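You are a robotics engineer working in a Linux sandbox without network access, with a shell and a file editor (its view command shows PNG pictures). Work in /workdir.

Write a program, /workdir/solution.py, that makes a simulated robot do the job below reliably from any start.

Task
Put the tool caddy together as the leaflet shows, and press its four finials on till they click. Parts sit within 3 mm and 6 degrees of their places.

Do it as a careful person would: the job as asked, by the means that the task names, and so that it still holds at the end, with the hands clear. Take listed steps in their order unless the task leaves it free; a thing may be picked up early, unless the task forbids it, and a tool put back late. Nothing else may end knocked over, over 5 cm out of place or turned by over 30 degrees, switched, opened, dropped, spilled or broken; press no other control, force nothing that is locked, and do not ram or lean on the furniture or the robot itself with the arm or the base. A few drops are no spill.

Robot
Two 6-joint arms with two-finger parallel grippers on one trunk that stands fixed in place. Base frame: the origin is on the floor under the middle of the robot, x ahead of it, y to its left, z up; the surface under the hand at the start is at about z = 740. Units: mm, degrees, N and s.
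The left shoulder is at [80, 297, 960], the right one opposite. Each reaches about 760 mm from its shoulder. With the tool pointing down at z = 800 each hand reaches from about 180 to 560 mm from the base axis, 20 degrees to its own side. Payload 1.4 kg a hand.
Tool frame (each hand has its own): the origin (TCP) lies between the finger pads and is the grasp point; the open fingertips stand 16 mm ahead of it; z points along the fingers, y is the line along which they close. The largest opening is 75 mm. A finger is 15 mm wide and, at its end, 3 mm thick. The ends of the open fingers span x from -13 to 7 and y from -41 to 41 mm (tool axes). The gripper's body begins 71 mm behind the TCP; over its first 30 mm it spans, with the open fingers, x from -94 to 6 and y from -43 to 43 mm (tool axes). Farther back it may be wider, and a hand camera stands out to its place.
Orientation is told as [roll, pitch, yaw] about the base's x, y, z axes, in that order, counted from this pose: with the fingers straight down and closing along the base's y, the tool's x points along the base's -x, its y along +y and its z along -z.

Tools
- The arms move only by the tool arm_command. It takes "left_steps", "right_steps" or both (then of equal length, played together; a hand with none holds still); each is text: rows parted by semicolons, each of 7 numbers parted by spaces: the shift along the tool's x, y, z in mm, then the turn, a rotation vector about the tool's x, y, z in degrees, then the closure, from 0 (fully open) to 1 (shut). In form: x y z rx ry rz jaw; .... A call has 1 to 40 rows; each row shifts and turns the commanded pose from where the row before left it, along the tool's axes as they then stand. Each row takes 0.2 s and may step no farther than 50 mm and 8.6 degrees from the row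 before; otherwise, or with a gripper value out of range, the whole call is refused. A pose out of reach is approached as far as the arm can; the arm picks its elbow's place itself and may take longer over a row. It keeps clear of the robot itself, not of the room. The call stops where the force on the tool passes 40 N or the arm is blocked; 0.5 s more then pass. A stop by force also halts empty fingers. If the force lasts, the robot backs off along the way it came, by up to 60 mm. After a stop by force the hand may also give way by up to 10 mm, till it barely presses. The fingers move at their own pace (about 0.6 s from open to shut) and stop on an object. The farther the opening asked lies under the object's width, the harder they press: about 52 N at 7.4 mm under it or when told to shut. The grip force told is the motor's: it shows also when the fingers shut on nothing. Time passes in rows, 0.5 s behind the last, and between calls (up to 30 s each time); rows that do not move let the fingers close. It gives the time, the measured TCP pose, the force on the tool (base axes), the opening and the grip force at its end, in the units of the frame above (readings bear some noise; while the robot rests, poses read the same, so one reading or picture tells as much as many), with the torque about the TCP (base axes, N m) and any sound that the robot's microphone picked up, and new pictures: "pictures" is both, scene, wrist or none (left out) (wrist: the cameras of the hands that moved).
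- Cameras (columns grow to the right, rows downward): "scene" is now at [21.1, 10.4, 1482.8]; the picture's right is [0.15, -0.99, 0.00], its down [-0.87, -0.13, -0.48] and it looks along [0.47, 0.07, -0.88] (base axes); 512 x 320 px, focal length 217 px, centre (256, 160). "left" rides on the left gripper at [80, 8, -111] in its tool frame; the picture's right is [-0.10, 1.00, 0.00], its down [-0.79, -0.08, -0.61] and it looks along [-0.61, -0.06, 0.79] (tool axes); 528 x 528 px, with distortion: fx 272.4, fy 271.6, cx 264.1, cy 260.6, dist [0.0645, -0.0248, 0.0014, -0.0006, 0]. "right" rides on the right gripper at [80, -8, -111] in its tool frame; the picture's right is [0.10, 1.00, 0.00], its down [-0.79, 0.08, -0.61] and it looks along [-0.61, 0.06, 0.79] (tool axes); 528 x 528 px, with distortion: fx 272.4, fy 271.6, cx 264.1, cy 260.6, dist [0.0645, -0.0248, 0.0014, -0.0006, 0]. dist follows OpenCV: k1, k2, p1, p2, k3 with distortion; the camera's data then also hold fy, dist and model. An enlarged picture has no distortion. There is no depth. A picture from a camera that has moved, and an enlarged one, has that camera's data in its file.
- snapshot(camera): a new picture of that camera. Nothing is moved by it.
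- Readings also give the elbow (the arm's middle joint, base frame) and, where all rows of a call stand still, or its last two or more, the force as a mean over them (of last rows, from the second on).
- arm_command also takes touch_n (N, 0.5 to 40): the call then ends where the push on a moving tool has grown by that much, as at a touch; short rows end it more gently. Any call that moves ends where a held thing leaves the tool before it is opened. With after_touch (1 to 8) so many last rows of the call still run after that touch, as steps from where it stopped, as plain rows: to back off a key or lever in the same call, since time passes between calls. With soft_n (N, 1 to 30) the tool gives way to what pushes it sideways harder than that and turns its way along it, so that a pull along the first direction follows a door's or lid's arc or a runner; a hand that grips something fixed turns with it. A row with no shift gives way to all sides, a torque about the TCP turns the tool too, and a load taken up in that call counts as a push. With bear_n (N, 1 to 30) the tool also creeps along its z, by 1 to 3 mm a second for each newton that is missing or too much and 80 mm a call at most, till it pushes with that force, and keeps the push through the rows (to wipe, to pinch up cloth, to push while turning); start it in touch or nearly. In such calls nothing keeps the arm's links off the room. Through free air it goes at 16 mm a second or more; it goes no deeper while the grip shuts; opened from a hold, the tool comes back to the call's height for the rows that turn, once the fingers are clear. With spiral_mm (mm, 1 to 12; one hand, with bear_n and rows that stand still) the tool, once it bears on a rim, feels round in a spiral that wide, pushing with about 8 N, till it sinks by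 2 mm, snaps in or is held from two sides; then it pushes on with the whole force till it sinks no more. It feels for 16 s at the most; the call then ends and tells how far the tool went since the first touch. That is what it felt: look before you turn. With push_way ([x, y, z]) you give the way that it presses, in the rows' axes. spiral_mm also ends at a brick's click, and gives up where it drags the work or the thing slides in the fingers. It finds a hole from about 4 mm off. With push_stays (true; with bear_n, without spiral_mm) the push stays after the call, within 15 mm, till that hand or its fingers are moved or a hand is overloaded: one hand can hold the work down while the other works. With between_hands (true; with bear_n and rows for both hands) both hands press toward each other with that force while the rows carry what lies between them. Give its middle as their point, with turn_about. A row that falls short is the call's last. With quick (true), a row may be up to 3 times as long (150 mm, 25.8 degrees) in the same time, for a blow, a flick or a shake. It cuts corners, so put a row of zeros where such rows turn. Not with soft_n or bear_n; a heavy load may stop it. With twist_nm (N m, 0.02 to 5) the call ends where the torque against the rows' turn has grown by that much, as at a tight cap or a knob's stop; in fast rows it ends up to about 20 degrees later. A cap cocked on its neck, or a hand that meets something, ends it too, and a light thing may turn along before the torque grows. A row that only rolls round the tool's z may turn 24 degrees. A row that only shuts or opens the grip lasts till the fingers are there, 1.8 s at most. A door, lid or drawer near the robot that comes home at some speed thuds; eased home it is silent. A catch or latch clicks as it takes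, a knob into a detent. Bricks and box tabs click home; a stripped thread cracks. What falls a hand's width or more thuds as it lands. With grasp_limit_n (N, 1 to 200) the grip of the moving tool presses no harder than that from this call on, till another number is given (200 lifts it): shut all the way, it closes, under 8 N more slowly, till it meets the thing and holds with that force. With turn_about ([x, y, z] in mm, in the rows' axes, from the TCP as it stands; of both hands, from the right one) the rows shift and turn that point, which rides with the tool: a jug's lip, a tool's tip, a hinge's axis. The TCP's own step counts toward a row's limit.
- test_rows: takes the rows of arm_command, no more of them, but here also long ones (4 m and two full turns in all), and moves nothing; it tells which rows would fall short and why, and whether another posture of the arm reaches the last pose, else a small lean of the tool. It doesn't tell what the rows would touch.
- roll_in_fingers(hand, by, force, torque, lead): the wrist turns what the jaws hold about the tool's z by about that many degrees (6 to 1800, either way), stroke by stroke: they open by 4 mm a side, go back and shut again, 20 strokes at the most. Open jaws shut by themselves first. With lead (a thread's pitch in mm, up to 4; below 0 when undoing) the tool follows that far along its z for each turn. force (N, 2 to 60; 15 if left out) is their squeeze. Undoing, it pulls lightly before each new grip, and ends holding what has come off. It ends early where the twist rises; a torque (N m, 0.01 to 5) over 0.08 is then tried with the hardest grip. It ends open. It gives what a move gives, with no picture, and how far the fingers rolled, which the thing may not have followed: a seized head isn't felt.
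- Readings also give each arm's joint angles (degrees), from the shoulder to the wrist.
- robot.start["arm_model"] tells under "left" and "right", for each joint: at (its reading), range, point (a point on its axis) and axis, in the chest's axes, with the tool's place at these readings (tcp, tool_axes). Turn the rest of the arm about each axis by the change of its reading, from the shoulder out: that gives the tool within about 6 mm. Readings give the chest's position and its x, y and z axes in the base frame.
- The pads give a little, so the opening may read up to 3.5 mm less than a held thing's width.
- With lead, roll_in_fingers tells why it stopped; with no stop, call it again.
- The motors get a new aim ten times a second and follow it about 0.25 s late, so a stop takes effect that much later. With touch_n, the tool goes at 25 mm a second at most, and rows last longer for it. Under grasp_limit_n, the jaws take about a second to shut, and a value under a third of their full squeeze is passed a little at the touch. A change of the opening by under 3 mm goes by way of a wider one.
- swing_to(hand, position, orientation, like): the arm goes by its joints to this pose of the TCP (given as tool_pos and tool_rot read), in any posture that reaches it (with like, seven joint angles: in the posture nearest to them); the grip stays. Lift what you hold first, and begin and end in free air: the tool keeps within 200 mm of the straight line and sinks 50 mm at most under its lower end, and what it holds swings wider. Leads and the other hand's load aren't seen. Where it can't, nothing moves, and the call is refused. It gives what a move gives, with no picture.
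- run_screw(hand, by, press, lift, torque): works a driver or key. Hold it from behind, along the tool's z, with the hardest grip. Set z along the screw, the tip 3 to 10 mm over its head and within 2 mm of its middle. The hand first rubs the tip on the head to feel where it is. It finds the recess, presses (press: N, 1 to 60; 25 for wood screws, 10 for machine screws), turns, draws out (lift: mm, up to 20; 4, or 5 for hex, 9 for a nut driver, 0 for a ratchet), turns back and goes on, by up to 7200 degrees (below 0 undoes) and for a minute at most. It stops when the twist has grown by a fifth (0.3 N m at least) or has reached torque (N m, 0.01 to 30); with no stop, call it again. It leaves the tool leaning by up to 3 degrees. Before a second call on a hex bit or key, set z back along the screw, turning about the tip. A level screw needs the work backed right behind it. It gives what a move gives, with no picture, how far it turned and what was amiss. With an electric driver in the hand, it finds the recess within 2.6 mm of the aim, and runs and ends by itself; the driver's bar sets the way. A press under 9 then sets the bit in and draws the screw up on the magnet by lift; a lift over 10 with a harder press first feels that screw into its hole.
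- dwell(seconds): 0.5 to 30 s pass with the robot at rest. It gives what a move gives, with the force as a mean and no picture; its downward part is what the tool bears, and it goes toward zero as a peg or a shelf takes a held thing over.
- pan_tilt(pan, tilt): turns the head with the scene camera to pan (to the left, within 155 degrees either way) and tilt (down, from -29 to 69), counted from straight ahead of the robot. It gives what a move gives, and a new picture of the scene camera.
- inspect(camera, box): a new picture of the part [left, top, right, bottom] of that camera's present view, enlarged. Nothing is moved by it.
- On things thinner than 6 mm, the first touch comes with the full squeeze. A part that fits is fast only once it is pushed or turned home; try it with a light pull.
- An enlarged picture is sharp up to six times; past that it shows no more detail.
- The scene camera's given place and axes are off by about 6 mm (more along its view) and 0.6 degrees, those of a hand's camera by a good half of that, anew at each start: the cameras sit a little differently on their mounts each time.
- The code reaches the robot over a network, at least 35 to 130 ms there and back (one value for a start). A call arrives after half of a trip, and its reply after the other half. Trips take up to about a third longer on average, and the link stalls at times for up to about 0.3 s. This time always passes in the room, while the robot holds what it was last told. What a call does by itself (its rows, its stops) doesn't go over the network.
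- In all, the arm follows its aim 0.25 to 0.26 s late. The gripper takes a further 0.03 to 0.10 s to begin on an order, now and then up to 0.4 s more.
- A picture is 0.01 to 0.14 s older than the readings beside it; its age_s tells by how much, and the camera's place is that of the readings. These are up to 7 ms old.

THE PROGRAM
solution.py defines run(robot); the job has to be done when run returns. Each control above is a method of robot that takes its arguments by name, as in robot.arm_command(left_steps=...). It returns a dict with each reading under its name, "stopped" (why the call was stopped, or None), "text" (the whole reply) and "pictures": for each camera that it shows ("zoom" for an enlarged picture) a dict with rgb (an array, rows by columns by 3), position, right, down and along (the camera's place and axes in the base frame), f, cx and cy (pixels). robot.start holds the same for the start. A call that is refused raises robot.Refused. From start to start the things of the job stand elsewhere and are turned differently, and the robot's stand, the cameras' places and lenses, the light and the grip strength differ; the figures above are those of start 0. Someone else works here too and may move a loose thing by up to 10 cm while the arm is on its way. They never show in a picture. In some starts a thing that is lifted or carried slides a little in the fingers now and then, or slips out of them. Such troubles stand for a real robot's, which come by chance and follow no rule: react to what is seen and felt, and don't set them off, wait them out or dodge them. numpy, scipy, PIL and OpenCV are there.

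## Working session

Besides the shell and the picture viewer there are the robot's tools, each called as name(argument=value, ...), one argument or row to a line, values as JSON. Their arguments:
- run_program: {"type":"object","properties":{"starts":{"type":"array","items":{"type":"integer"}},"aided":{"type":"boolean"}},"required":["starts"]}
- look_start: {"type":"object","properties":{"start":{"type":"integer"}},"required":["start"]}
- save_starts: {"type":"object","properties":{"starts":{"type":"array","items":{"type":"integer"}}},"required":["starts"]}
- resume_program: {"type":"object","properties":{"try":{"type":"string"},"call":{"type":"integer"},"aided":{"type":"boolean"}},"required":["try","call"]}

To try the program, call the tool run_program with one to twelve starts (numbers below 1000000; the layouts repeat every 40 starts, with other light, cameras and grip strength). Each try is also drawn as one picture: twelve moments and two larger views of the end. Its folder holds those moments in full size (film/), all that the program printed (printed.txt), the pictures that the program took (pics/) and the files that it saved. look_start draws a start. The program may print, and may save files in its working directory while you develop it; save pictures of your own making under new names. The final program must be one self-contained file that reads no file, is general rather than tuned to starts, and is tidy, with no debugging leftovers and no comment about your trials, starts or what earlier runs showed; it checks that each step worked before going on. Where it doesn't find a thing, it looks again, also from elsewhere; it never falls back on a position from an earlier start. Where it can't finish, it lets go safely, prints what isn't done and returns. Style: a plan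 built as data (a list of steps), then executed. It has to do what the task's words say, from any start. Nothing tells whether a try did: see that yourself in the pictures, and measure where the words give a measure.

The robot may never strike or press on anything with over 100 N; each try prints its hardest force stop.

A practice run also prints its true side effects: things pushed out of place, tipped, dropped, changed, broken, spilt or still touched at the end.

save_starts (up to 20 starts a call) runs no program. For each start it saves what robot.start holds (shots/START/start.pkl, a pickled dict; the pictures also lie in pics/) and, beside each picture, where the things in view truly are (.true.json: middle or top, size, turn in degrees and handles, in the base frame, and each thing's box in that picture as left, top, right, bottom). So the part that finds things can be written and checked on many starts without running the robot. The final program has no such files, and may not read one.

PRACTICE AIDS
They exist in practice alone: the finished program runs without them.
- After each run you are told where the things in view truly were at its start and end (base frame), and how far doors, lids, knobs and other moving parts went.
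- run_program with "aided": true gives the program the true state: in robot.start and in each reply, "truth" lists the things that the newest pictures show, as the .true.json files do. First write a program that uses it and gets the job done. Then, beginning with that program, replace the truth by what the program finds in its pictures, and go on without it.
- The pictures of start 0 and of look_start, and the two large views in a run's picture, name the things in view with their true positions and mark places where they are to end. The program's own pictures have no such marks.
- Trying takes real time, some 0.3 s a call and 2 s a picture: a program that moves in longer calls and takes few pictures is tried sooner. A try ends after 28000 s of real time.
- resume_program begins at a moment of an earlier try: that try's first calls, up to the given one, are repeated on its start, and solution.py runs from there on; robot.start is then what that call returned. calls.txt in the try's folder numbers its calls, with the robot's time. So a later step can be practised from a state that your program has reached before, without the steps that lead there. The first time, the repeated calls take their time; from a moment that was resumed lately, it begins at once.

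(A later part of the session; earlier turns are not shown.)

```bash
cd /workdir && cat src/c_vision.py src/d_belief.py
```

```text
# ----------------------------------------------------------------------------
# Fitting the parts' edges to pictures
# ----------------------------------------------------------------------------

GAMMA = 1.9


class View:
    """One picture with its camera; `frame` is where the camera is believed to be."""

    def __init__(self, picture):
        self.rgb = picture["rgb"].astype(np.float32)
        self.f = np.array([picture["f"], picture.get("fy", picture["f"])])
        self.centre = np.array([picture["cx"], picture["cy"]]) - 0.5
        self.dist = picture.get("dist")
        axes = np.array([picture["right"], picture["down"], picture["along"]]).T
        self.frame = pose(picture["position"], Rotation.from_matrix(axes).as_matrix())
        self.size = np.array(self.rgb.shape[1::-1])
        self.level = self.rgb / max(np.percentile(self.rgb.mean(2), 70), 30.0)
        self.light = cv2.GaussianBlur(self.level ** GAMMA, (0, 0), 0.6)
        self._strength = {}

    def pixels(self, points):
        local = (points - self.frame[:3, 3]) @ self.frame[:3, :3]
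        xy = local[..., :2] / np.maximum(local[..., 2:], 1e-3)
        if self.dist is not None:
            k1, k2, p1, p2 = self.dist[:4]
            x, y = xy[..., 0], xy[..., 1]
            r2 = np.minimum(x * x + y * y, 2.5)
            grow = 1 + r2 * (k1 + k2 * r2)
            xy = np.stack([x * grow + 2 * p1 * x * y + p2 * (r2 + 2 * x * x),
                           y * grow + 2 * p2 * x * y + p1 * (r2 + 2 * y * y)], -1)
        return xy * self.f + self.centre

    def on_level(self, pixels, z):
        """Where the rays through these pixels meet the level plane at height z."""
        xy = (np.asarray(pixels, float).reshape(-1, 2) - self.centre) / self.f
        if self.dist is not None:
            xy = cv2.undistortPoints(xy[:, None], np.eye(3), np.asarray(self.dist, float))[:, 0]
        rays = np.c_[xy, np.ones(len(xy))] @ self.frame[:3, :3].T
        return self.frame[:3, 3] + rays * ((z - self.frame[2, 3]) / np.minimum(rays[:, 2:], -1e-6))

    def inside(self, pixels, margin=3):
        return ((pixels >= margin) & (pixels <= self.size - 1 - margin)).all(-1)

    def colours(self, pixels):
        grid = np.ascontiguousarray(pixels.reshape(len(pixels), -1, 2), np.float32)
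        found = cv2.remap(self.light, grid, None, cv2.INTER_CUBIC,
                          borderMode=cv2.BORDER_REPLICATE)
        return found.reshape(pixels.shape[:-1] + (-1,))

    def strength(self, spread):
        """For eight directions, how much of an edge there is within `spread` pixels."""
        if 0 not in self._strength:
            soft = cv2.GaussianBlur(np.sqrt(self.level) * 110, (0, 0), 0.9)
            gx, gy = (cv2.Sobel(soft, cv2.CV_32F, dx, 1 - dx, scale=0.125) for dx in (1, 0))
            xx, xy, yy = (gx * gx).sum(2), (gx * gy).sum(2), (gy * gy).sum(2)
            maps = [np.sqrt(np.maximum(xx * c * c + 2 * xy * c * s + yy * s * s, 0))
                    for c, s in ((np.cos(a), np.sin(a)) for a in np.arange(8) * np.pi / 8)]
            maps = [np.maximum(maps[k] - 1.5 * maps[(k + 4) % 8], 0) ** 2 for k in range(8)]
            self._strength[0] = [(m / (m + 12.0)).astype(np.float32) for m in maps]
        if spread not in self._strength:
            disc = cv2.getStructuringElement(cv2.MORPH_ELLIPSE, (2 * int(spread / 2 + 0.5) + 1,) * 2)
            maps = np.array([cv2.GaussianBlur(cv2.dilate(m, disc), (0, 0), spread / 2) for m in self._strength[0]])
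            maps[:, [0, -1]] = maps[:, :, [0, -1]] = 0.15
            self._strength[spread] = maps
        return self._strength[spread]


def hidden(eye, points, things, grow=-0.12):
    """Which points lie behind any of the things, each a (shape, pose), seen from the eye."""
    result = np.zeros(len(points), bool)
    for shape, frame in things:
        back = inv(frame)
        start, rays = carry(back, eye), (points - eye) @ frame[:3, :3]
        gap = shape.offsets + grow + shape.halo - shape.normals @ start
        rate = (rays @ shape.normals.reshape(-1, 3).T).reshape((len(points),) + gap.shape)
        share = gap / np.where(np.abs(rate) < 1e-9, 1e-9, rate)
        enter = np.where(rate < 0, share, 0.0).max(2)
        leave = np.where(rate >= 0, share, 1.0).min(2)
        result |= (enter < np.minimum(leave, 1.0)).any(1)
    return result


def edge_samples(view, things, others):
    """Points on the visible edges of the things (the closer, the shorter an edge), with their pixel normals."""
    eye = view.frame[:3, 3]
    points, ways = [], []
    for shape, frame in things:
        ends = carry(frame, shape.edges_from(carry(inv(frame), eye)))
        span = ends[:, 1] - ends[:, 0]
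        length = np.minimum(norm(np.diff(view.pixels(ends), axis=1)[:, 0], axis=1), 1500)
        spacing = np.maximum(length ** 0.8 / 6, 1.0)
        count = np.maximum(((length - 2) / spacing).astype(int), length > 2.5)
        edge = np.repeat(np.arange(len(ends)), count)
        rank = np.arange(len(edge)) - np.repeat(np.cumsum(count) - count, count)
        share = 0.5 + (rank - (count[edge] - 1) / 2) * spacing[edge] / length[edge]
        points.append(ends[edge, 0] + span[edge] * share[:, None])
        ways.append(span[edge] / norm(span[edge], axis=1, keepdims=True))
    points, ways = np.concatenate(points), np.concatenate(ways)
    keep = view.inside(view.pixels(points), 4) & ((points - eye) @ view.frame[:3, 2] > 20)
    points, ways = points[keep], ways[keep]
    keep = ~hidden(eye, points, list(things) + list(others))
    points, ways = points[keep], ways[keep]
    along = view.pixels(points + 0.1 * ways) - view.pixels(points)
    along /= np.maximum(norm(along, axis=1, keepdims=True), 1e-9)
    return points, along[:, ::-1] * (1, -1)


def freedom(frame, shifts, turns):
    """Motions along and about a frame's axes, by one standard deviation each, as columns (shift, turn)."""
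    columns = [np.r_[frame[:3, k] * shifts[k], 0, 0, 0] for k in range(3) if shifts[k]]
    for k in range(3):
        if turns[k]:
            axis = frame[:3, k] * np.radians(turns[k])
            columns.append(np.r_[np.cross(frame[:3, 3], axis), axis])
    return np.array(columns).T


def motions(twists):
    """Rigid motions for rows of (shift, turn in radians) about the origin."""
    v, w = twists[:, :3], twists[:, 3:]
    angle = np.maximum(norm(w, axis=1, keepdims=True), 1e-9)
    result = np.tile(np.eye(4), (len(twists), 1, 1))
    result[:, :3, :3] = Rotation.from_rotvec(w).as_matrix()
    result[:, :3, 3] = (v + (1 - np.cos(angle)) / angle ** 2 * np.cross(w, v)
                        + (angle - np.sin(angle)) / angle ** 3 * np.cross(w, np.cross(w, v)))
    return result


def pixel_rates(view, points, normals, basis):
    """Pixels across each edge for one unit of each free motion."""
    step = 1e-3 * (basis[:3].T[:, None] + np.cross(basis[3:].T[:, None], points))
    return ((view.pixels(points + step) - view.pixels(points)) * normals).sum(-1).T * 1e3


def edge_offsets(view, points, normals, reach):
    """How far off each point the picture shows an edge (sub-pixel), and how clear that edge is."""
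    across = np.arange(-reach - 1.5, reach + 1.51, 0.5)
    centres = view.pixels(points)[:, None] + normals[:, None] * across[:, None]
    along = (normals[:, ::-1] * (1, -1))[:, None]
    profile = sum(view.colours(centres + k * along) for k in (-1.0, 0.0, 1.0)) / 3
    slope = norm(profile[:, 2:] - profile[:, :-2], axis=2)
    level = np.maximum(profile[:, 1:-1], 0.004) ** (1 / GAMMA)
    contrast = 110 * norm(level[:, 2:] - level[:, :-2], axis=2)
    across = across[2:-2]
    left, middle, right = slope[:, :-2], slope[:, 1:-1], slope[:, 2:]
    clear = contrast ** 2 / (contrast ** 2 + 6.0 ** 2)
    merit = ((middle >= left) & (middle > right)) * clear * contrast ** 0.25 / (1 + (across / (0.5 * reach)) ** 2)
    pick = np.arange(len(points)), merit.argmax(1)
    bend = np.minimum(left[pick] - 2 * middle[pick] + right[pick], -1e-6)
    offset = across[pick[1]] + np.clip(0.25 * (left[pick] - right[pick]) / bend, -0.25, 0.25)
    return offset, clear[pick] * (merit[pick] > 0)


class Fit:
    """The motion that brings the things onto the pictures, how well they match then, and how sure it is."""

    def __init__(self, motion, score, count, basis, spread):
        self.motion, self.score, self.count, self.basis, self.spread = motion, score, count, basis, spread

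    def doubt(self, point):
        """Standard deviations of a point's place along x, y and z."""
        rates = self.basis[:3].T + np.cross(self.basis[3:].T, point)
        return np.sqrt(np.diag(rates.T @ self.spread @ rates))


def refine(sights, things, basis, amounts, reaches=(4, 3, 2, 2)):
    """Robust least squares on the edges; sights are pairs of a view and what else may hide the things in it."""
    amounts = np.array(amounts, float)
    unit = np.eye(len(amounts))
    for reach in reaches:
        motion = motions((basis @ amounts)[None])[0]
        moved = [(shape, motion @ frame) for shape, frame in things]
        rates, offsets, weights = [], [], []
        for view, others in sights:
            points, normals = edge_samples(view, moved, others)
            if len(points):
                offset, clear = edge_offsets(view, points, normals, reach)
                rates.append(pixel_rates(view, points, normals, basis))
                offsets.append(offset)
                weights.append(clear)
        if sum(map(len, offsets)) < 8:
            return Fit(np.eye(4), 0.0, 0, basis, unit)
        rates, offsets, clear = np.concatenate(rates), np.concatenate(offsets), np.concatenate(weights)
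        step = np.zeros(len(amounts))
        for width in np.geomspace(reach / 2, max(reach / 6, 0.4), 6):
            weight = 2.0 * clear / (1 + ((offsets - rates @ step) / width) ** 2) ** 2
            information = rates.T @ (rates * weight[:, None]) + unit
            step = np.linalg.solve(information, rates.T @ (weight * offsets) - amounts)
        amounts = amounts + step
    score = float(np.mean(clear * np.exp(-0.5 * ((offsets - rates @ step) / 0.7) ** 2)))
    fit = Fit(motions((basis @ amounts)[None])[0], score, len(offsets), basis, inv(information))
    fit.amounts = amounts
    return fit


def fit_things(sights, things, basis, draws=3000, finalists=3):
    """Searches the free motions for the best match of the things' edges, coarse to fine."""
    random = np.random.default_rng(0)
    samples, rates = [], []
    for view, others in sights:
        points, normals = edge_samples(view, things, others)
        if len(points):
            keep = random.permutation(len(points))[:160 // len(sights)]
            points, normals = points[keep], normals[keep]
            bins = np.round(np.arctan2(normals[:, 1], normals[:, 0]) / (np.pi / 8)).astype(int) % 8
            samples.append((view, points, bins))
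            rates.append(pixel_rates(view, points, normals, basis))
    size = basis.shape[1]
    if sum(map(len, rates)) < 8:
        return Fit(np.eye(4), 0.0, 0, basis, np.eye(size))
    rates = np.concatenate(rates)
    power, modes = np.linalg.eigh(rates.T @ rates / len(rates))
    power = np.maximum(power, 1e-9)

    def merit(amounts, spread):
        moves, total = motions(amounts @ basis.T), 0.0
        for view, points, bins in samples:
            at = view.pixels(points @ moves[:, :3, :3].transpose(0, 2, 1) + moves[:, None, :3, 3])
            at = np.clip(np.round(at), 0, view.size - 1).astype(int)
            total = total + view.strength(spread)[bins, at[..., 1], at[..., 0]].sum(1)
        return total / len(rates) - 0.003 * (amounts ** 2).sum(1)

    def best_apart(amounts, spread, count):
        amounts = amounts[np.argsort(-merit(amounts, spread))[:count * 25]]
        seen, chosen = amounts @ modes * np.sqrt(power), [0]
        for k in range(1, len(amounts)):
            if len(chosen) < count and norm(seen[chosen] - seen[k], axis=1).min() > spread:
                chosen.append(k)
        return amounts[chosen]

    spreads = [s for s in (12, 6, 3) if s < np.sqrt(power.max()) * 0.9] + [1.5]
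    pool = np.vstack([np.zeros(size), random.normal(size=(draws, size)) * 1.2])
    for spread in spreads:
        for count, scale in ((30, 0.7), (10, 0.4)):
            pool = best_apart(pool, spread, count)
            jitter = random.normal(size=(count * 40, size)) / np.sqrt(2 + power / (scale * spread) ** 2) @ modes.T
            pool = np.vstack([pool, pool[np.arange(len(jitter)) % len(pool)] + jitter])
    fits = [refine(sights, things, basis, start) for start in best_apart(pool, 1.5, finalists)]
    return max(fits, key=lambda fit: fit.count and fit.score - 0.003 * (fit.amounts ** 2).sum())
# ----------------------------------------------------------------------------
# What is believed about the arms, the cameras and the things, and how firmly
# ----------------------------------------------------------------------------

class Belief:
    """A Kalman filter over keyed blocks of numbers."""

    def __init__(self):
        self.slots, self.mean, self.spread = {}, np.zeros(0), np.zeros((0, 0))

    def __getitem__(self, key):
        return self.mean[self.slots[key]]

    def save(self):
        return self.mean.copy(), self.spread.copy()

    def restore(self, saved):
        self.mean, self.spread = (array.copy() for array in saved)

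    def start(self, key, doubt, mean=0.0):
        if key not in self.slots:
            self.slots[key] = len(self.mean) + np.arange(len(doubt))
            self.mean, self.spread = np.pad(self.mean, (0, len(doubt))), np.pad(self.spread, (0, len(doubt)))
        self.loosen(key, doubt, keep=0.0)
        self.mean[self.slots[key]] = mean

    def loosen(self, key, doubt, keep=1.0):
        at = self.slots[key]
        keep = np.broadcast_to(keep, at.shape)
        self.mean[at] *= keep
        self.spread[at] *= keep[:, None]
        self.spread[:, at] *= keep
        self.spread[at, at] += np.square(doubt)

    def freedom(self, camera, body):
        """The motions that a body may have before a camera, and how the belief follows each of them."""
        at = np.concatenate([self.slots[key] for key in dict.fromkeys(camera.keys() + body.keys())])
        back, rates = inv(body.frame()) @ camera.frame(), []
        for k in at:
            self.mean[k] += 0.01
            change = back @ inv(camera.frame()) @ body.frame()
            self.mean[k] -= 0.01
            rates.append(100 * np.r_[change[:3, 3], turn_of(change)])
        rates = np.array(rates)
        root = np.linalg.cholesky(rates.T @ self.spread[np.ix_(at, at)] @ rates + np.diag([0.04] * 3 + [0.02] * 3) ** 2)
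        return freedom(body.frame(), (1, 1, 1), (1, 1, 1)) @ root, self.spread[:, at] @ rates @ inv(root).T

    def learn(self, gain, amounts, spread=None):
        self.mean += gain @ amounts
        if spread is not None:
            self.spread -= gain @ (np.eye(len(amounts)) - spread) @ gain.T


class Body:
    """A thing or a camera. It sits at `seat` on its holder, give or take a slack that the belief keeps."""

    def __init__(self, belief, name, shape=None, kind=None):
        self.belief, self.name, self.shape, self.kind = belief, name, shape, kind
        self.holder, self.seat, self.fitted = None, None, False

    def put(self, holder, seat, doubt, pivot=(0, 0, 0)):
        self.holder, self.seat, self.pivot = holder, seat, np.array(pivot)
        self.belief.start(self, doubt)

    def loosen(self, doubt):
        self.belief.loosen(self, doubt)

    def local(self):
        moved, axes = self.belief[self][:3], turn(self.belief[self][3:])
        return self.seat @ pose(moved + self.pivot - axes @ self.pivot, axes)

    def frame(self):
        return self.holder.frame() @ self.local() if self.holder else self.local()

    def keys(self):
        return [self] + (self.holder.keys() if self.holder else [])

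    def solid(self):
        return self.shape, self.frame()


def on_table(shift_mm, turn_deg):
    """The doubt about something that stands flat."""
    return shift_mm, shift_mm, 0, 0, 0, turn_deg


def observe(camera, views, body, others, along=(), least=0.5, doubt=None, draws=1500):
    """Fits a body (and what goes along with it) to a camera's views, and learns from the fit if it is good."""
    belief, before = body.belief, body.belief.save()
    if doubt is not None:
        body.loosen(doubt)
    for first in (True, False):
        for view in views:
            view.frame = camera.frame()
        sights = [(view, [other.solid() for other in others]) for view in views]
        things = [thing.solid() for thing in (body, *along)]
        basis, gain = belief.freedom(camera, body)
        fit = fit_things(sights, things, basis, draws) if first else refine(sights, things, basis, np.zeros(6), (2, 2))
        if fit.score < least:
            belief.restore(before)
            break
        corners = carry(body.frame(), body.shape.corners)
        small = norm(carry(fit.motion, corners) - corners, axis=1).max() < 2.5
        belief.learn(gain, fit.amounts, fit.spread if small or not first else None)
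        if small:
            break
    return fit
```

```bash
cd /workdir && cat src/e_arm.py src/f_ground.py
```

```text
# ----------------------------------------------------------------------------
# One arm: soft joints with friction, and readings that are somewhat off
# ----------------------------------------------------------------------------

FRICTION = np.array([0.45, 1.6, 1.1, 0.9, 0.8, 0.8])
STIFFNESS = np.array([1.4, 1.4, 1.4, 0.175, 0.175, 0.175])
JOINT_DOUBT = np.array([1.3, 1.8, 1.8, 2.6, 2.6, 2.8])
PLAY = np.array([0.15, 0.12, 0.12, 0.13, 0.14, 0.14])
ROW_MM, ROW_DEG, MOST_ROWS = 48.0, 8.3, 40
WIDEST = 75.0
HAND_CORNERS = np.array(box(-94, 6, -50, 50, -101, -64) + box(96, 96, -24, 24, -127, -95) + [(0, 0, 16)])


def trunk_room(x, y, z):
    """How far points are from the plate in front of the robot and from the arms' feet."""
    return np.minimum(np.maximum(x - 174, z - 892), np.hypot(x - 60, np.abs(y) - 300) - 70)


class Trouble(Exception):
    """A step did not go as meant."""


class Arm:
    """Joint angles here are the motors' (`q` as read, `aim` as commanded); tool poses are true ones."""

    def __init__(self, robot, belief, name):
        self.robot, self.belief, self.name = robot, belief, name
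        self.q = self.aim = inverse(name, self.read_pose(robot.start))
        self.lags, self.way = np.array([FRICTION, -FRICTION]), np.ones(6)
        self.gap, self.clicked = WIDEST, False
        belief.start((name, "offset"), JOINT_DOUBT)
        belief.start((name, "play"), PLAY)
        belief.start((name, "flex"), (0.6, 0.6, 0.5, 0.4), (0.0, 0.0, 0.7, 0.7))
        self.camera = Body(belief, name)
        mount = inv(self.read_pose(robot.start)) @ View(robot.start["pictures"][name]).frame
        self.camera.put(self, mount, (3, 3, 3.5, 0.35, 0.35, 0.35))
        self.take(robot.start)

    def read_pose(self, reply):
        return tool_pose(reply[self.name + "_tool_pos"], reply[self.name + "_tool_rot"])

    def keys(self):
        return [(self.name, key) for key in ("offset", "play", "flex")]

    def error(self, q):
        """How far the joints truly stand from their readings: fixed offsets, play, and bending under weight."""
        offset, play, flex = (self.belief[key] for key in self.keys())
        weight = np.sin(np.radians([q[1] - 30, q[1] + q[2] - 14, q[1] + q[2] + q[3] - 180, q[4] - 90])) * (1, 1, -1, -1)
        return offset + play + np.r_[0, flex * weight, 0]

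    def frame(self, q=None):
        q = self.q if q is None else q
        return forward(self.name, q + self.error(q))

    def solid(self):
        return make_hand(round(self.opening)), self.frame()

    def joints(self, tool, longest=2000.0):
        true = inverse(self.name, tool, longest)
        return true - self.error(true - self.error(true))

    def near(self, tool):
        """The joint angles of an easy posture at or near a pose."""
        return np.clip(self.joints(tool, 500.0), JOINT_LOW + 3, JOINT_HIGH - 3)

    def room(self, tools):
        """How easily poses are reached, in degrees: within the joints' limits, and clear of the trunk."""
        q = inverse(self.name, tools) - self.belief[self.name, "offset"] * (1, 1, 0, 1, 1, 1)
        points = tools[..., :3, :3] @ HAND_CORNERS.T + tools[..., :3, 3:]
        return np.minimum(joint_room(q), trunk_room(*np.moveaxis(points, -2, 0)).min(-1) / 2)

    def moved_to(self, q):
        keep = np.exp(-np.abs(q - self.q) / 4.0)
        self.belief.loosen((self.name, "play"), np.hypot(PLAY * np.sqrt(1 - keep ** 2), 0.02), keep)
        self.q = q

    def take(self, reply):
        self.reply, self.opening = reply, reply[self.name + "_opening"]
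        self.clicked |= "click" in reply.get("text", "")
        self.moved_to(inverse(self.name, self.read_pose(reply)))

    def picture(self, box=None):
        """A new picture of the hand's camera, or of a part of its view."""
        if box is None:
            view = View(self.robot.snapshot(camera=self.name)["pictures"][self.name])
        else:
            view = View(self.robot.inspect(camera=self.name, box=[int(v) for v in box])["pictures"]["zoom"])
        self.moved_to(inverse(self.name, view.frame @ inv(self.camera.seat)))
        return view

    def send(self, aims, gap=None, **options):
        """Commands one row for each set of joint angles (more where a step is too long)."""
        self.gap = self.gap if gap is None else gap
        jaw, rows = np.clip(1 - self.gap / WIDEST, 0, 1), []
        for aim in np.clip(aims, JOINT_LOW - (1, 1, 4, 1, 1, 1), JOINT_HIGH + 1):
            step = inv(forward(self.name, self.aim)) @ forward(self.name, aim)
            pieces = int(1.1 * max(norm(step[:3, 3]) / ROW_MM, norm(turn_of(step)) / ROW_DEG)) + 1
            path = [forward(self.name, q) for q in np.linspace(self.aim, aim, pieces + 1)]
            rows += [[*step[:3, 3], *turn_of(step), jaw] for step in map(np.matmul, map(inv, path), path[1:])]
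            self.aim = aim
        for k in range(0, len(rows), MOST_ROWS):
            text = ";".join(" ".join(f"{value:.4f}" for value in row) for row in rows[k:k + MOST_ROWS])
            self.take(self.robot.arm_command(**{self.name + "_steps": text}, **options))
            short = [f"{key}: {value}" for key, value in self.reply.items() if "out of reach" in key]
            if self.reply["stopped"] or short:
                self.aim = self.q
                raise Trouble(f"the {self.name} arm was stopped ({self.reply['stopped'] or short[0]})")

    def take_aim(self):
        """In free air: sets the command, which drifts and which a stop changes, to where the hand stands."""
        place = np.round(forward(self.name, self.q)[:3, 3], 1)
        angles = np.round(Rotation.from_matrix(forward(self.name, self.q)[:3, :3] @ DOWN).as_euler("xyz", degrees=True), 2)
        with contextlib.suppress(self.robot.Refused):
            self.take(self.robot.swing_to(hand=self.name, position=place.tolist(), orientation=angles.tolist()))
            self.aim = inverse(self.name, tool_pose(place, angles))

    def follow(self, path, gap=None, rest=1, free=True):
        """Goes through joint angles, each aim leading by as much as the joint lags when it turns that way."""
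        aims, farthest, turned_at = [], self.q, self.q
        for q in path:
            back = (q - farthest) * self.way < -0.08
            self.way, turned_at = np.where(back, -self.way, self.way), np.where(back, farthest, turned_at)
            farthest = self.way * np.maximum(q * self.way, farthest * self.way)
            aims.append(q + np.where(self.way > 0, *self.lags))
        self.send(aims + aims[-1:] * rest, gap)
        if free and rest:
            error = np.clip(path[-1] - self.q, -0.7, 0.7) * (np.abs(path[-1] - turned_at) > 0.2)
            self.lags += 0.55 * error * np.where(self.way > 0, [[1.0], [0.3]], [[0.3], [1.0]])

    def route(self, *stops):
        """Joint angles, row by row, from where the arm stands through these, easing in and out."""
        stops, sizes = [self.q, *stops], [0.0]
        for a, b in zip(stops, stops[1:]):
            step = inv(forward(self.name, a)) @ forward(self.name, b)
            sizes.append(sizes[-1] + max(norm(step[:3, 3]) / 28, norm(turn_of(step)) / 5.2, np.abs(b - a).max() / 5, 1))
        marks = sizes[-1] * (1 - np.cos(np.linspace(0, np.pi, int(sizes[-1]) + 4))) / 2
        return np.array([np.interp(marks, sizes, joint) for joint in np.transpose(stops)]).T

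    def line(self, start, end, step):
        """Joint angles along a straight line of the tool, slowing down at its end."""
        count = int(max(norm(end[:3, 3] - start[:3, 3]) / step, norm(turn_of(inv(start) @ end)) / 3)) + 1
        shares = np.r_[np.arange(count), count - 0.5, count - 0.15, count] / count
        return [self.joints(blend(start, end, share)) for share in shares]

    def glide(self, tool, step=10.0, gap=None, rest=1, free=True):
        self.follow(self.line(self.frame(), tool, step), gap, rest, free)

    def settle(self, tool):
        """Comes down to a nearby pose with every joint turning one way, so that friction acts the same each time."""
        goal = self.joints(tool)
        run = goal - self.joints(shift(z=8) @ tool)
        run += np.where(run > -0.02, 0.35, -0.35)
        count = int(norm(self.frame(goal - run)[:3, 3] - self.frame()[:3, 3]) / 12) + 2
        self.follow([*np.linspace(self.q, goal - run, count)[1:],
                     *(goal - share * run for share in (1, 1, 0.75, 0.5, 0.3, 0.15, 0.05, 0))])

    def rise(self, height, step=12.0):
        """Goes straight up, or as nearly so as the arm reaches."""
        start = self.frame()
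        tools = [shift(z=z) @ start for z in np.linspace(0, height, int(height / step) + 2)]
        self.follow([np.clip(self.joints(tool, 513.0), JOINT_LOW + 0.5, JOINT_HIGH - 0.5) for tool in tools], free=False)

    def haul(self, tool_at, length):
        """Drags a load along a way (a pose for each share of it), leading by as much more as the load needs."""
        marks = np.unique(np.minimum(np.r_[0, 8, 16, 26, 40:length + 25:25], length)) / length
        extra = np.zeros(6)
        for a, b in zip(marks, np.r_[marks[1:], 1]):
            self.follow([self.joints(tool_at(share)) + extra for share in np.linspace(a, b, 5)[1:]], rest=0, free=False)
            say('haul', b, self.joints(tool_at(b)) - self.q, (self.frame() - tool_at(b))[:3, 3], self.opening, self.reply[self.name + '_ft_force'])
            extra += 0.7 * (self.joints(tool_at(b)) - self.q)
            if self.opening < 1:
                raise Trouble("the load has slipped from the fingers")

    def push(self, force, point, rows=5):
        """Bears straight down at a point that rides with the tool."""
        tip = carry(inv(self.frame()), point)
        levers = np.degrees([carry(self.frame(self.q + 0.01 * unit), tip)[2] - point[2] for unit in np.eye(6)]) / 10
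        aim = self.q + self.lags.mean(0) - force * levers / STIFFNESS
        self.send(list(np.linspace(self.aim, aim, rows + 1)[1:]) + [aim])
        say('push', force, self.aim - self.q, self.reply[self.name + '_ft_force'], self.reply[self.name + '_ft_torque'], [k + ':' + str(v) for k, v in self.reply.items() if not k.startswith(('left', 'right', 'chest', 'head', 'truth', 'text', 'pictures', 'stopped'))])

    def ease(self):
        """Takes the strain off the joints."""
        self.send(list(np.linspace(self.aim, self.q + self.lags.mean(0), 4)[1:]))

    def grip(self, gap):
        self.send([self.aim], gap)
# ----------------------------------------------------------------------------
# Finding things roughly, by colour, on a map of the table
# ----------------------------------------------------------------------------

CELL = 2.5
MAP_LOW, MAP_HIGH = np.array([100.0, -650.0]), np.array([900.0, 650.0])


def disc(mm):
    return cv2.getStructuringElement(cv2.MORPH_ELLIPSE, (2 * round(mm / CELL / 2) + 1,) * 2)


def blobs(mask):
    """The connected pieces of a mask as arrays of cells, the largest first."""
    count, labels, stats, _ = cv2.connectedComponentsWithStats(mask.astype(np.uint8))
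    return [np.argwhere(labels == k) for k in (1 + np.argsort(-stats[1:, cv2.CC_STAT_AREA]))[:12]]


def filled(size, cells):
    mask = np.zeros(size, np.uint8)
    cv2.fillConvexPoly(mask, cv2.convexHull(np.round(cells[:, ::-1]).astype(np.int32)), 1)
    return mask > 0


class Ground:
    """Pictures from one place, laid onto the plane of the table as hues against the table's own."""

    def __init__(self, views):
        self.eye = views[0].frame[:3, 3]
        self.size = tuple(((MAP_HIGH - MAP_LOW) / CELL).astype(int))
        points = np.dstack([*self.places(np.indices(self.size).T).T, np.full(self.size, TABLE_Z)])
        hue, self.seen = np.zeros(self.size + (2,), np.float32), np.zeros(self.size, bool)
        for view in views:
            pixels = view.pixels(points).astype(np.float32)
            inside = view.inside(pixels, -0.5) & ((points - self.eye) @ view.frame[:3, 2] > 50)
            colour = np.log(cv2.remap(cv2.GaussianBlur(view.rgb, (0, 0), 1.0), pixels, None, cv2.INTER_LINEAR,
                                      borderMode=cv2.BORDER_REPLICATE) + 4)
            hue[inside] = (colour[..., [0, 2]] - colour[..., [1]])[inside]
            self.seen |= inside
        own = np.percentile(hue[self.seen], 25, axis=0)
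        for _ in range(5):
            own = np.median(hue[self.seen & (norm(hue - own, axis=2) < 0.08)], axis=0)
        self.warmth = (hue - own)[..., 0]
        self.bare = self.seen & (self.warmth < 0.11) & ((hue - own).sum(2) < 0.095)

    @staticmethod
    def places(cells):
        return MAP_LOW + CELL * np.asarray(cells)

    def cells(self, points):
        """Where points show on the map."""
        rays = points - self.eye
        return ((self.eye + rays * (TABLE_Z - self.eye[2]) / np.minimum(rays[:, 2:], -1))[:, :2] - MAP_LOW) / CELL

    def cover(self, solids, grow=0.0):
        mask = np.zeros(self.size, np.uint8)
        for shape, frame in solids:
            for block in shape.blocks:
                cells = np.clip(np.round(self.cells(carry(frame, block))[:, ::-1]), -5000, 5000)
                cv2.fillConvexPoly(mask, cv2.convexHull(cells.astype(np.int32)), 1)
        return cv2.dilate(mask, disc(grow)) > 0

    def wide(self, mask):
        """The cells of the large pieces of a mask."""
        pieces = blobs(cv2.morphologyEx(mask.astype(np.uint8), cv2.MORPH_OPEN, disc(30)))
        return [cells for cells in pieces if len(cells) * CELL ** 2 > 6000]

    def match(self, solids, near, yaws, unknown):
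        """The best (score, pose) for each yaw of a group of solids, drawn as it would look at the place `near`."""
        picture = np.where(self.seen & ~unknown, 1.0 - 2.0 * self.bare, 0.0).astype(np.float32)
        found = []
        for yaw in yaws:
            inside = self.cover([(shape, flat(*near, 0, yaw) @ frame) for shape, frame in solids])
            ring = (cv2.distanceTransform((~inside).astype(np.uint8), cv2.DIST_L2, 3) < 18 / CELL) & ~inside
            centre = np.round((np.asarray(near) - MAP_LOW) / CELL).astype(int)
            span = np.vstack([np.argwhere(ring), centre])
            low, high = span.min(0), span.max(0) + 1
            pattern = (inside / inside.sum() - ring / ring.sum())[low[0]:high[0], low[1]:high[1]] / 2
            scores = cv2.filter2D(picture, -1, pattern.astype(np.float32), anchor=(centre - low)[::-1].tolist(),
                                  borderType=cv2.BORDER_CONSTANT)
            best = np.unravel_index(scores.argmax(), self.size)
            found.append((scores[best], flat(*self.places(best), 0, yaw)))
        return sorted(found, key=lambda pair: -pair[0])

    def find(self, solids, unknown):
        """The likeliest (score, pose) of a group of solids, first one way round and then the other."""
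        guesses = [self.match(solids, (450, y), range(0, 360, 20), unknown)[0] for y in (-280, 0, 280)]
        best = max(guesses, key=lambda pair: pair[0])[1]
        return [self.match(solids, np.clip(best[:2, 3], MAP_LOW + 1, MAP_HIGH - 3),
                           yaw_of(best) + flip + np.arange(-12, 13, 4), unknown)[0] for flip in (0, 180)]

    def finials(self, unknown):
        """The places of the red things of a finial's size."""
        red = cv2.morphologyEx(((self.warmth > 0.75) & ~unknown).astype(np.uint8), cv2.MORPH_OPEN, disc(6))
        shrink = 1 - 12 / (self.eye[2] - TABLE_Z)
        return [self.eye[:2] + shrink * (self.places(cells.mean(0)) - self.eye[:2])
                for cells in blobs(red) if 110 < len(cells) * (CELL * shrink) ** 2 < 1500]
```

```bash
cd /workdir && cat src/g_kinds.py src/h_bench.py src/i_choice.py
```

```text
# ----------------------------------------------------------------------------
# The kit: how each kind of part is gripped, and where the leaflet puts it
# ----------------------------------------------------------------------------

BASE_TOP, RACK_TOP, RACK_PITCH = TABLE_Z + 16, TABLE_Z + 20, 42.0


@dataclasses.dataclass(eq=False)
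class Grip:
    """Ways to take hold of something: (tool pose in its frame, cost) pairs, each at any of the turns."""
    ways: list
    turns: tuple
    width: float
    gap: float

    def __post_init__(self):
        self.costs = np.array([cost for _, cost in self.ways])

    def tools(self, frames):
        """The tool poses, by frame, by way and by turn."""
        return frames[..., None, None, :, :] @ np.array([[spin(z=a) @ way for a in self.turns] for way, _ in self.ways])


@dataclasses.dataclass(eq=False)
class Kind:
    """Seats are frames on the base. Heights are over a seat: `entry` is where the part begins to go in."""
    name: str
    shape: Shape
    grip: Grip
    seats: list
    entry: float
    lift: float
    feet: list
    guide: str = ""


def leaning(x, z, lean):
    """A tool pose with the fingers closing along y, and pointing away from the hand's camera by `lean`."""
    return tool_pose((x, 0, z), (0, -lean, 0))


def by_tips(z, lean):
    """The same, with the lowest corner of the fingertips at height z."""
    return leaning(4 * np.sin(np.radians(lean)), z + 6 * abs(np.sin(np.radians(lean))), lean) @ shift(z=-16)


def board_grip(spots):
    leans = {12: 0.0, 0: 0.5, 24: 1.0, -12: 3.0}
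    return Grip([(leaning(x, z, lean), cost + more) for (x, z), cost in spots.items() for lean, more in leans.items()],
                (0, 180), 6, 17)


def rib_grip(pitch, depth):
    """The fingertips reach into two neighbouring slots and pinch the wood between them."""
    return Grip([(by_tips(-depth, lean), cost) for lean, cost in ((0, 0), (12, 0.5), (24, 3), (-12, 2))],
                (0, 180), pitch - 7.5, pitch - 3.4)


def ends(half):
    return [(-half, 0, 0), (half, 0, 0)]


CORNERS = [flat(POST_X * x, POST_Y * y, 0, yaw) for x, y, yaw in ((-1, -1, 0), (1, -1, 90), (1, 1, 180), (-1, 1, 270))]
POST = Kind("post", make_post(),
            Grip([(spin(z=yaw) @ leaning(-1, 60, lean), cost) for yaw in (0, 90, 180, 270)
                  for lean, cost in ((15, 0), (0, 0.5), (30, 1), (42, 2.5), (-15, 3))], (0,), 22, 44),
            CORNERS, entry=14, lift=45, feet=[(0, 0, -14)])
DIVIDER = Kind("divider", make_divider(), board_grip({(14, 44): 0}),
               [flat(x, 0, -7, 90) for x in (-SLOT_X, SLOT_X)], entry=7, lift=60, feet=ends(49))
LONG_PANEL = Kind("long panel", make_panel(77.4), board_grip({(-10, 52): 0, (-10, 64): 1.5, (0, 52): 0.5, (0, 64): 2}),
                  [shift(y=y) for y in (-POST_Y, POST_Y)], entry=70, lift=85, feet=ends(77), guide="post")
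SHORT_PANEL = Kind("short panel", make_panel(47.4), board_grip({(0, 52): 0, (-10, 52): 0.5, (0, 62): 1.5}),
                   [flat(x, 0, 0, 90) for x in (-POST_X, POST_X)], entry=70, lift=85, feet=ends(47), guide="post")
HANDLE = Kind("handle board", make_handle(), board_grip({(-8, 70): 0, (0, 116): 2}),
              [shift()], entry=70, lift=40, feet=ends(79), guide="divider")
FINIAL = Kind("finial", make_finial(),
              Grip([(by_tips(2, lean), cost) for lean, cost in ((10, 0), (0, 0.3), (20, 0.7), (30, 2), (40, 4), (-15, 3), (-30, 5), (-45, 7))],
                   tuple(range(0, 360, 15)), 26, 46),
              [corner @ shift(z=70) for corner in CORNERS], entry=11, lift=35, feet=[(0, 0, 0)], guide="post")

IN_POST_RACK = [(POST, flat(58 * k - 87, 0, 0, yaw)) for k, yaw in enumerate((0, -90, 90, 0))]
IN_PANEL_RACK = [(kind, shift(0, RACK_PITCH * (k - 3), -14))
                 for k, kind in enumerate([DIVIDER] * 2 + [SHORT_PANEL] * 2 + [LONG_PANEL] * 2 + [HANDLE])]

BASE_RIB, RACK_RIB = rib_grip(2 * SLOT_X, 6.5), rib_grip(RACK_PITCH, 9)
ACROSS_RACK = Grip([(by_tips(-14, lean), cost) for lean, cost in ((0, 0), (15, 0), (30, 2), (-15, 2))], (0, 180), 52, 70)
KINDS = [POST, DIVIDER, LONG_PANEL, SHORT_PANEL, HANDLE, FINIAL]
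# ----------------------------------------------------------------------------
# The bench: where everything is, and looking at it
# ----------------------------------------------------------------------------

TRUNK = (Shape([box(-100, 166, -470, 470, 790, 884)]), np.eye(4))
PARKED = {name: tool_pose((230, 390 * side, 1000), (0, 0, 35 * side)) for name, side in SIDE.items()}


class Bench:
    def __init__(self, robot):
        self.robot, self.belief = robot, Belief()
        self.arms = [Arm(robot, self.belief, name) for name in SIDE]
        self.head = Body(self.belief, "head")
        self.base = Body(self.belief, "base", make_base())
        self.panel_rack = Body(self.belief, "panel rack", make_rack(40, 145))
        self.post_rack = Body(self.belief, "post rack", make_rack(110, 26))
        self.stands = {self.base: BASE_TOP, self.panel_rack: RACK_TOP, self.post_rack: RACK_TOP}
        self.parts, self.table, self.walls, self.homes = [], None, [], {}
        for rack, contents, doubt in ((self.post_rack, IN_POST_RACK, (0.3, 0.3, 0.05, 0.2, 0.2, 1.0)),
                                      (self.panel_rack, IN_PANEL_RACK, (1.0, 0.3, 0.05, 0.4, 0.1, 0.3))):
            for kind, seat in contents:
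                self.add(kind).put(rack, seat, doubt)
        for arm in self.arms:
            fingers = Body(self.belief, "fingers", make_open_fingers())
            fingers.put(arm, np.eye(4), [0.05] * 6)
            observe(arm.camera, [View(robot.start["pictures"][arm.name])], fingers, [], least=0.4)

    def add(self, kind):
        self.parts.append(Body(self.belief, kind.name, kind.shape, kind))
        return self.parts[-1]

    def on(self, holder):
        return [part for part in self.parts if part.holder is holder]

    def held(self):
        return [part for part in self.parts if part.holder in self.arms]

    def loose(self):
        return [part for part in self.on(None) if self.known(part)]

    def bodies(self, *but):
        return [body for body in (*self.stands, *self.parts) if body not in but and self.known(body)]

    def known(self, body):
        return body.seat is not None and (body.holder not in self.stands or body.holder.seat is not None)

    def solids(self, *but):
        return [body.solid() for body in self.bodies(*but)] + self.walls

    def free_seats(self, kind):
        taken = [part.seat[:3, 3] for part in self.parts if part.kind is kind and part.fitted]
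        return [seat for seat in kind.seats if all(norm(seat[:3, 3] - place) > 5 for place in taken)]

    def waiting(self, kind):
        return [part for part in self.parts if part.kind is kind and not part.fitted and self.known(part)]

    def guides(self, kind, seat):
        """The fitted parts into which, or onto which, a part goes."""
        return [part for part in self.parts if part.fitted and part.name == kind.guide
                and kind.shape.distance(carry(inv(seat) @ part.seat, [(0, 0, 65)]))[0] < 12]

    def target(self, kind, seat):
        """Where a part has to go, with its guides standing as they do."""
        guides = self.guides(kind, seat)
        if guides:
            meant = np.array([carry(inv(seat) @ guide.seat, (0, 0, 70)) for guide in guides])
            off = np.array([carry(inv(seat) @ guide.local(), (0, 0, 70)) for guide in guides]) - meant
            yaw = np.degrees((off[:, 1] * meant[:, 0]).sum() / ((meant[:, 0] ** 2).sum() + 1))
            seat = seat @ flat(*off.mean(0)[:2], 0, yaw)
        return self.base.frame() @ seat

    def on_top(self, points):
        """How far points lie inside the edge of the table."""
        return -(points[..., :2] @ self.table[:, :2].T + self.table[:, 2]).max(-1)

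    # The head's camera

    def head_picture(self, overview, points):
        """An enlarged picture of the head's camera that shows these points."""
        overview.frame = self.head.frame()
        pixels = np.clip(overview.pixels(points), 0, overview.size)
        area = np.clip(np.r_[pixels.min(0) - 8, pixels.max(0) + 8], 0, np.tile(overview.size, 2))
        view = View(self.robot.inspect(camera="scene", box=area.astype(int).tolist())["pictures"]["zoom"])
        view.frame = self.head.frame()
        return view

    def survey(self):
        """With the arms parked: finds the table, the leaflet, the base, the racks and the loose finials."""
        if self.head.seat is None:
            self.overview = View(self.robot.pan_tilt(pan=0, tilt=62)["pictures"]["scene"])
            self.head.put(None, self.overview.frame, (6, 6, 8, 0.6, 0.6, 0.6))
        ground = Ground([self.head_picture(self.overview, np.array(box(*xs, *ys, TABLE_Z, TABLE_Z)))
                         for xs in ((470, 880), (180, 470)) for ys in ((-600, 0), (0, 600))])
        unknown = ground.cover([TRUNK] + [body.solid() for arm in self.arms for body in (arm, *self.on(arm))], 10)
        top = np.concatenate(ground.wide(ground.bare & ~unknown))
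        self.table = ConvexHull(ground.places(top)).equations
        unknown |= ~cv2.dilate(filled(ground.size, top).astype(np.uint8), disc(8)).astype(bool)
        for stand in self.stands:
            self.find_stand(ground, stand, unknown)
            if stand.seat is None:
                raise Trouble(f"the {stand.name} is not to be seen")
            unknown |= ground.cover([body.solid() for body in (stand, *self.on(stand))], 8)
        self.walls = []
        for cells in ground.wide(~ground.bare & ~unknown):
            outline = ground.places(cells[ConvexHull(cells).vertices])
            self.walls.append((Shape([[(x, y, z) for x, y in outline for z in (TABLE_Z, TABLE_Z + 280)]]), np.eye(4)))
            unknown |= filled(ground.size, cells)
        self.note_finials(ground, unknown)

    def find_stand(self, ground, stand, unknown):
        height, along = self.stands[stand], self.on(stand)
        solids = [(stand.shape, shift(z=height))] + [(part.shape, shift(z=height) @ part.local()) for part in along]
        guesses = [shift(z=height) @ frame for score, frame in ground.find(solids, unknown) if score > 0.55]
        old, saved = stand.seat, self.belief.save() if stand.seat is not None else None
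        if old is not None:
            guesses = [frame for frame in guesses if abs(wrap(yaw_of(frame) - yaw_of(stand.frame()))) < 90]
        if not guesses:
            return
        view = self.head_picture(self.overview, np.concatenate([carry(guesses[0] @ shift(z=-height) @ frame, shape.corners)
                                                                for shape, frame in solids]))
        tried = []
        for frame in guesses:
            stand.put(None, frame, on_table(6, 3))
            saved_now = self.belief.save()
            score = observe(self.head, [view], stand, self.bodies(stand, *along), along, least=0.3, draws=3000).score
            tried.append((score, frame, self.belief.save()))
            self.belief.restore(saved_now)
        score, stand.seat, learnt = max(tried, key=lambda entry: entry[0])
        if score < 0.3 and old is not None:
            stand.seat, learnt = old, saved
        self.belief.restore(learnt)

    def note_finials(self, ground, unknown):
        """Takes the red things for the loose finials; one that would be hidden stays where it was last seen."""
        places, loose = ground.finials(unknown), [part for part in self.on(None) if part.kind is FINIAL]
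        for finial in loose:
            cell = np.clip(ground.cells(carry(finial.frame(), [(0, 0, 15)]))[0], 0, np.subtract(ground.size, 1))
            apart = [norm(place - finial.frame()[:2, 3]) for place in places]
            if min(apart, default=99) < 20:
                places.pop(int(np.argmin(apart)))
                finial.loosen(on_table(5, 0))
            elif ground.bare[tuple(cell.astype(int))]:
                self.parts.remove(finial)
        for place in places[:len(FINIAL.seats) - sum(part.kind is FINIAL for part in self.parts)]:
            self.add(FINIAL).put(None, shift(*place, TABLE_Z), on_table(9, 0))

    # The hands' cameras

    def pictures(self, arm, point=None):
        """The hand's view, and an enlarged one around a point."""
        views = [arm.picture()]
        if point is not None:
            views[0].frame = arm.camera.frame()
            corner = np.clip(views[0].pixels(point) - 100, 0, views[0].size - 200)
            views.append(arm.picture([*corner, *(corner + 200)]))
        return views

    def see(self, arm, views, body, doubts, good, least, along=(), seats=(np.eye(4),)):
        """Fits a body, allowing it more and more doubt, and other seats, till the fit is good; tells if it was found."""
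        saved, seat, tried = self.belief.save(), body.seat, []
        for change, doubt in itertools.product(seats, doubts):
            self.belief.restore(saved)
            body.seat = seat @ change
            fit = observe(arm.camera, views, body, [arm] + self.bodies(body, *along), along, least, doubt, 2500)
            tried.append((fit.score - 0.03 * bool(tried), fit.score, body.seat, self.belief.save()))
            if fit.score >= good:
                break
        _, body.score, body.seat, learnt = max(tried, key=lambda entry: entry[0])
        if body.score < least:
            body.seat = seat
        self.belief.restore(learnt)
        return body.score >= least

    def see_stand(self, arm, views, stand, least=0.44):
        """Finds a stand with its parts, or else by itself, as they may lean."""
        doubts, parts = [on_table(0.5, 0.3), on_table(6, 3)], self.on(stand)
        if not (self.see(arm, views, stand, doubts, 0.52, least, parts) or parts and self.see(arm, views, stand, doubts, 0.52, least)):
            raise Trouble(f"the {stand.name} is not where it was")

    def see_part(self, arm, views, part):
        """Finds a part that stands in a rack, in the base or on the table."""
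        if part.holder is None:
            found = self.see(arm, views, part, [on_table(0.5, 0), on_table(10, 0)], 0.6, 0.45)
        elif part.holder is self.post_rack:
            quarters = [spin(z=yaw) for yaw in (0, 90, 180, 270)]
            found = self.see(arm, views, part, [(0.2, 0.2, 0, 0.1, 0.1, 1), (1, 1, 0.5, 2, 2, 3)], 0.66, 0.4, seats=quarters)
        else:
            found = self.see(arm, views, part, [(0.3, 0.2, 0.05, 0.2, 0.1, 0.2), (2, 1.5, 2, 3, 3, 2)], 0.55, 0.35)
        if not found:
            raise Trouble(f"the {part.name} is not where it was")

    def see_held(self, arm, views, part):
        """Finds a part in the fingers, where it may have slid."""
        slid = [self.in_fingers(part, along, across) for along, across in ((0.2, 0.05), (3.5, 0.3))]
        if not self.see(arm, views, part, slid, 0.93 * part.best_score, 0.3):
            raise Trouble(f"the {part.name} is not seen in the fingers")
        part.best_score = max(part.best_score * 0.95, part.score)

    @staticmethod
    def in_fingers(part, along, across):
        """The doubt about a held part, which can shift and turn along the pads far more than across them."""
        axes = np.abs(part.seat[:3, :3].T) ** 2
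        return np.sqrt(np.r_[axes @ np.square([along, across, along]), axes @ np.square([across, 1.5 * along, across])])
# ----------------------------------------------------------------------------
# Choosing arms, grips and ways
# ----------------------------------------------------------------------------

AMPLE, EASY, SCANT, NEVER = 12.0, 10.0, 1.0, -40.0


@dataclasses.dataclass
class Hold:
    """An arm grips a body in one of the ways of a grip, turned about the upright of a frame on that body."""
    score: float
    arm: Arm
    body: Body
    grip: Grip
    way: int
    frame: np.ndarray

    def tool(self):
        return self.body.frame() @ self.frame @ self.grip.ways[self.way][0]


def rate_ways(arm, grip, frames, motions, solids=None):
    """For each way of gripping at the frames, and moving so from there: its rating at its best turn, and that turn."""
    tools = grip.tools(frames)
    rooms = np.min([arm.room(motion @ tools) for motion in motions], axis=0)
    rates = np.minimum(rooms, AMPLE) + 0.02 * rooms - 0.004 * np.abs(inverse(arm.name, tools)[..., 5])
    if solids is not None:
        hand = make_hand(round(grip.gap), True)
        for way_tools, way_rates in zip(tools, rates):
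            best = 0.0
            for k in np.argsort(-way_rates):
                if way_rates[k] > best:
                    clear = np.interp(clearance([(hand, way_tools[k])], solids, 9), (-9, -5, 0, 9), (-5, SCANT, 4, AMPLE))
                    way_rates[k] = min(way_rates[k], clear + 0.05 * way_rates[k])
                    best = max(best, way_rates[k])
    return np.maximum(rates.max(-1), NEVER), np.take(grip.turns, rates.argmax(-1))


def rate_taking(bench, arm, part, frames, solids=None):
    """The ratings for taking a part; while one of its kind is held, that one keeps its arm and its way."""
    rates, turns = rate_ways(arm, part.kind.grip, frames, (np.eye(4), shift(z=part.kind.lift)), solids)
    if part.holder in bench.arms:
        rates = np.where((part.holder is arm) & (np.arange(rates.shape[-1]) == part.way), AMPLE, NEVER) + 0 * rates
    return rates, turns


def rate_setting(arm, kind, frames, solids=None):
    return rate_ways(arm, kind.grip, frames, (np.eye(4), shift(z=kind.entry + 16)), solids)


def join_rates(grip, taking, setting):
    """From ratings by (arm, part, way) and by (arm, seat, way): the scores by (arm, part, seat, way)."""
    a, b = taking[..., :, None, :], setting[..., None, :, :]
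    low = np.minimum(a, b)
    return np.where(low < SCANT, low - 10, low + 0.1 * (np.maximum(a, b) - AMPLE) - grip.costs)


def pairings(scores):
    """All orders of seats for the parts, and how easy the hardest job of each order is."""
    parts, seats = scores.shape[-3:-1]
    orders = np.array(list(itertools.permutations(range(seats), parts)))
    jobs = scores.max((-4, -1))[..., np.arange(parts), orders]
    return orders, 0.85 * jobs.min(-1) + 0.15 * jobs.mean(-1)


def choose_job(bench, kind):
    """The hold and the seat of the first job in the best pairing of the waiting parts with the free seats."""
    parts, seats, arms = bench.waiting(kind), bench.free_seats(kind), bench.arms
    taking = np.array([[rate_taking(bench, arm, part, part.frame(), bench.solids(part, part.holder)) for part in parts]
                       for arm in arms])
    setting = np.array([[rate_setting(arm, kind, bench.base.frame() @ seat, bench.solids(
        bench.base, *bench.held(), *(bench.guides(kind, seat) if kind is FINIAL else ()))) for seat in seats] for arm in arms])
    scores = join_rates(kind.grip, taking[:, :, 0], setting[:, :, 0])
    orders, eases = pairings(scores)
    i, j = max(enumerate(orders[eases.argmax()]), key=lambda ij: (parts[ij[0]].holder in arms, scores[:, ij[0], ij[1]].max()))
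    a, way = np.unravel_index(scores[:, i, j].argmax(), scores[:, i, j].shape)
    hold = Hold(scores[a, i, j, way], arms[a], parts[i], kind.grip, way, spin(z=taking[a, i, 1, way]))
    return hold, seats[j] @ spin(z=setting[a, j, 1, way])


def choose_hold(bench, grips, motions, solids_for):
    """The best hold of a free hand among some grips, each a (body, frame on it, grip, cost)."""
    holds = []
    for (body, frame, grip, cost), arm in itertools.product(grips, bench.arms):
        if not bench.on(arm):
            rates, turns = rate_ways(arm, grip, body.frame() @ frame, motions, solids_for(body))
            scores = np.where(rates < SCANT, NEVER, rates - grip.costs - cost)
            way = scores.argmax()
            holds.append(Hold(scores[way], arm, body, grip, way, frame @ spin(z=turns[way])))
    return max((hold for hold in holds if hold.score > NEVER), key=lambda hold: hold.score, default=None)


def choose_route(bench, arm, goal, gap):
    """Joint angles, row by row, of the lowest route to a posture that keeps the hand and its load clear."""
    held = bench.on(arm)
    mine = [(make_hand(round(max(gap, arm.opening)), True), np.eye(4))] + [(part.shape, part.local()) for part in held]
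    solids = bench.solids(*held) + [other.solid() for other in bench.arms if other is not arm]

    def clear(tool):
        placed = [(shape, tool @ frame) for shape, frame in mine]
        points = np.concatenate([carry(frame, shape.corners) for shape, frame in placed])
        return min(clearance(placed, solids), trunk_room(*points.T).min() + 15, points[:, 2].min() - TABLE_Z)

    ends_at = arm.frame(), arm.frame(goal)
    ends_clear = [clear(tool) for tool in ends_at]
    best = (-np.inf, None)
    for height, inward in itertools.product((0, 880, 920, 955, 990, 1025), (0, 60)):
        stops = []
        for tool in ends_at:
            way_in = np.array([60, 300 * SIDE[arm.name]]) - tool[:2, 3]
            if height > tool[2, 3] + 10 or inward:
                stops.append(arm.near(shift(*inward * way_in / norm(way_in), max(height - tool[2, 3], 0)) @ tool))
        route, margin = arm.route(*stops, goal), np.inf
        for q in route[1:-1]:
            tool = arm.frame(q)
            needed = min(25, *(at_end + 0.15 * norm(tool[:3, 3] - end[:3, 3]) for end, at_end in zip(ends_at, ends_clear)))
            margin = min(margin, clear(tool) - needed)
            if margin <= best[0]:
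                break
        if margin > best[0]:
            best = (margin, route)
        if margin > -3:
            break
    return best[1]
```

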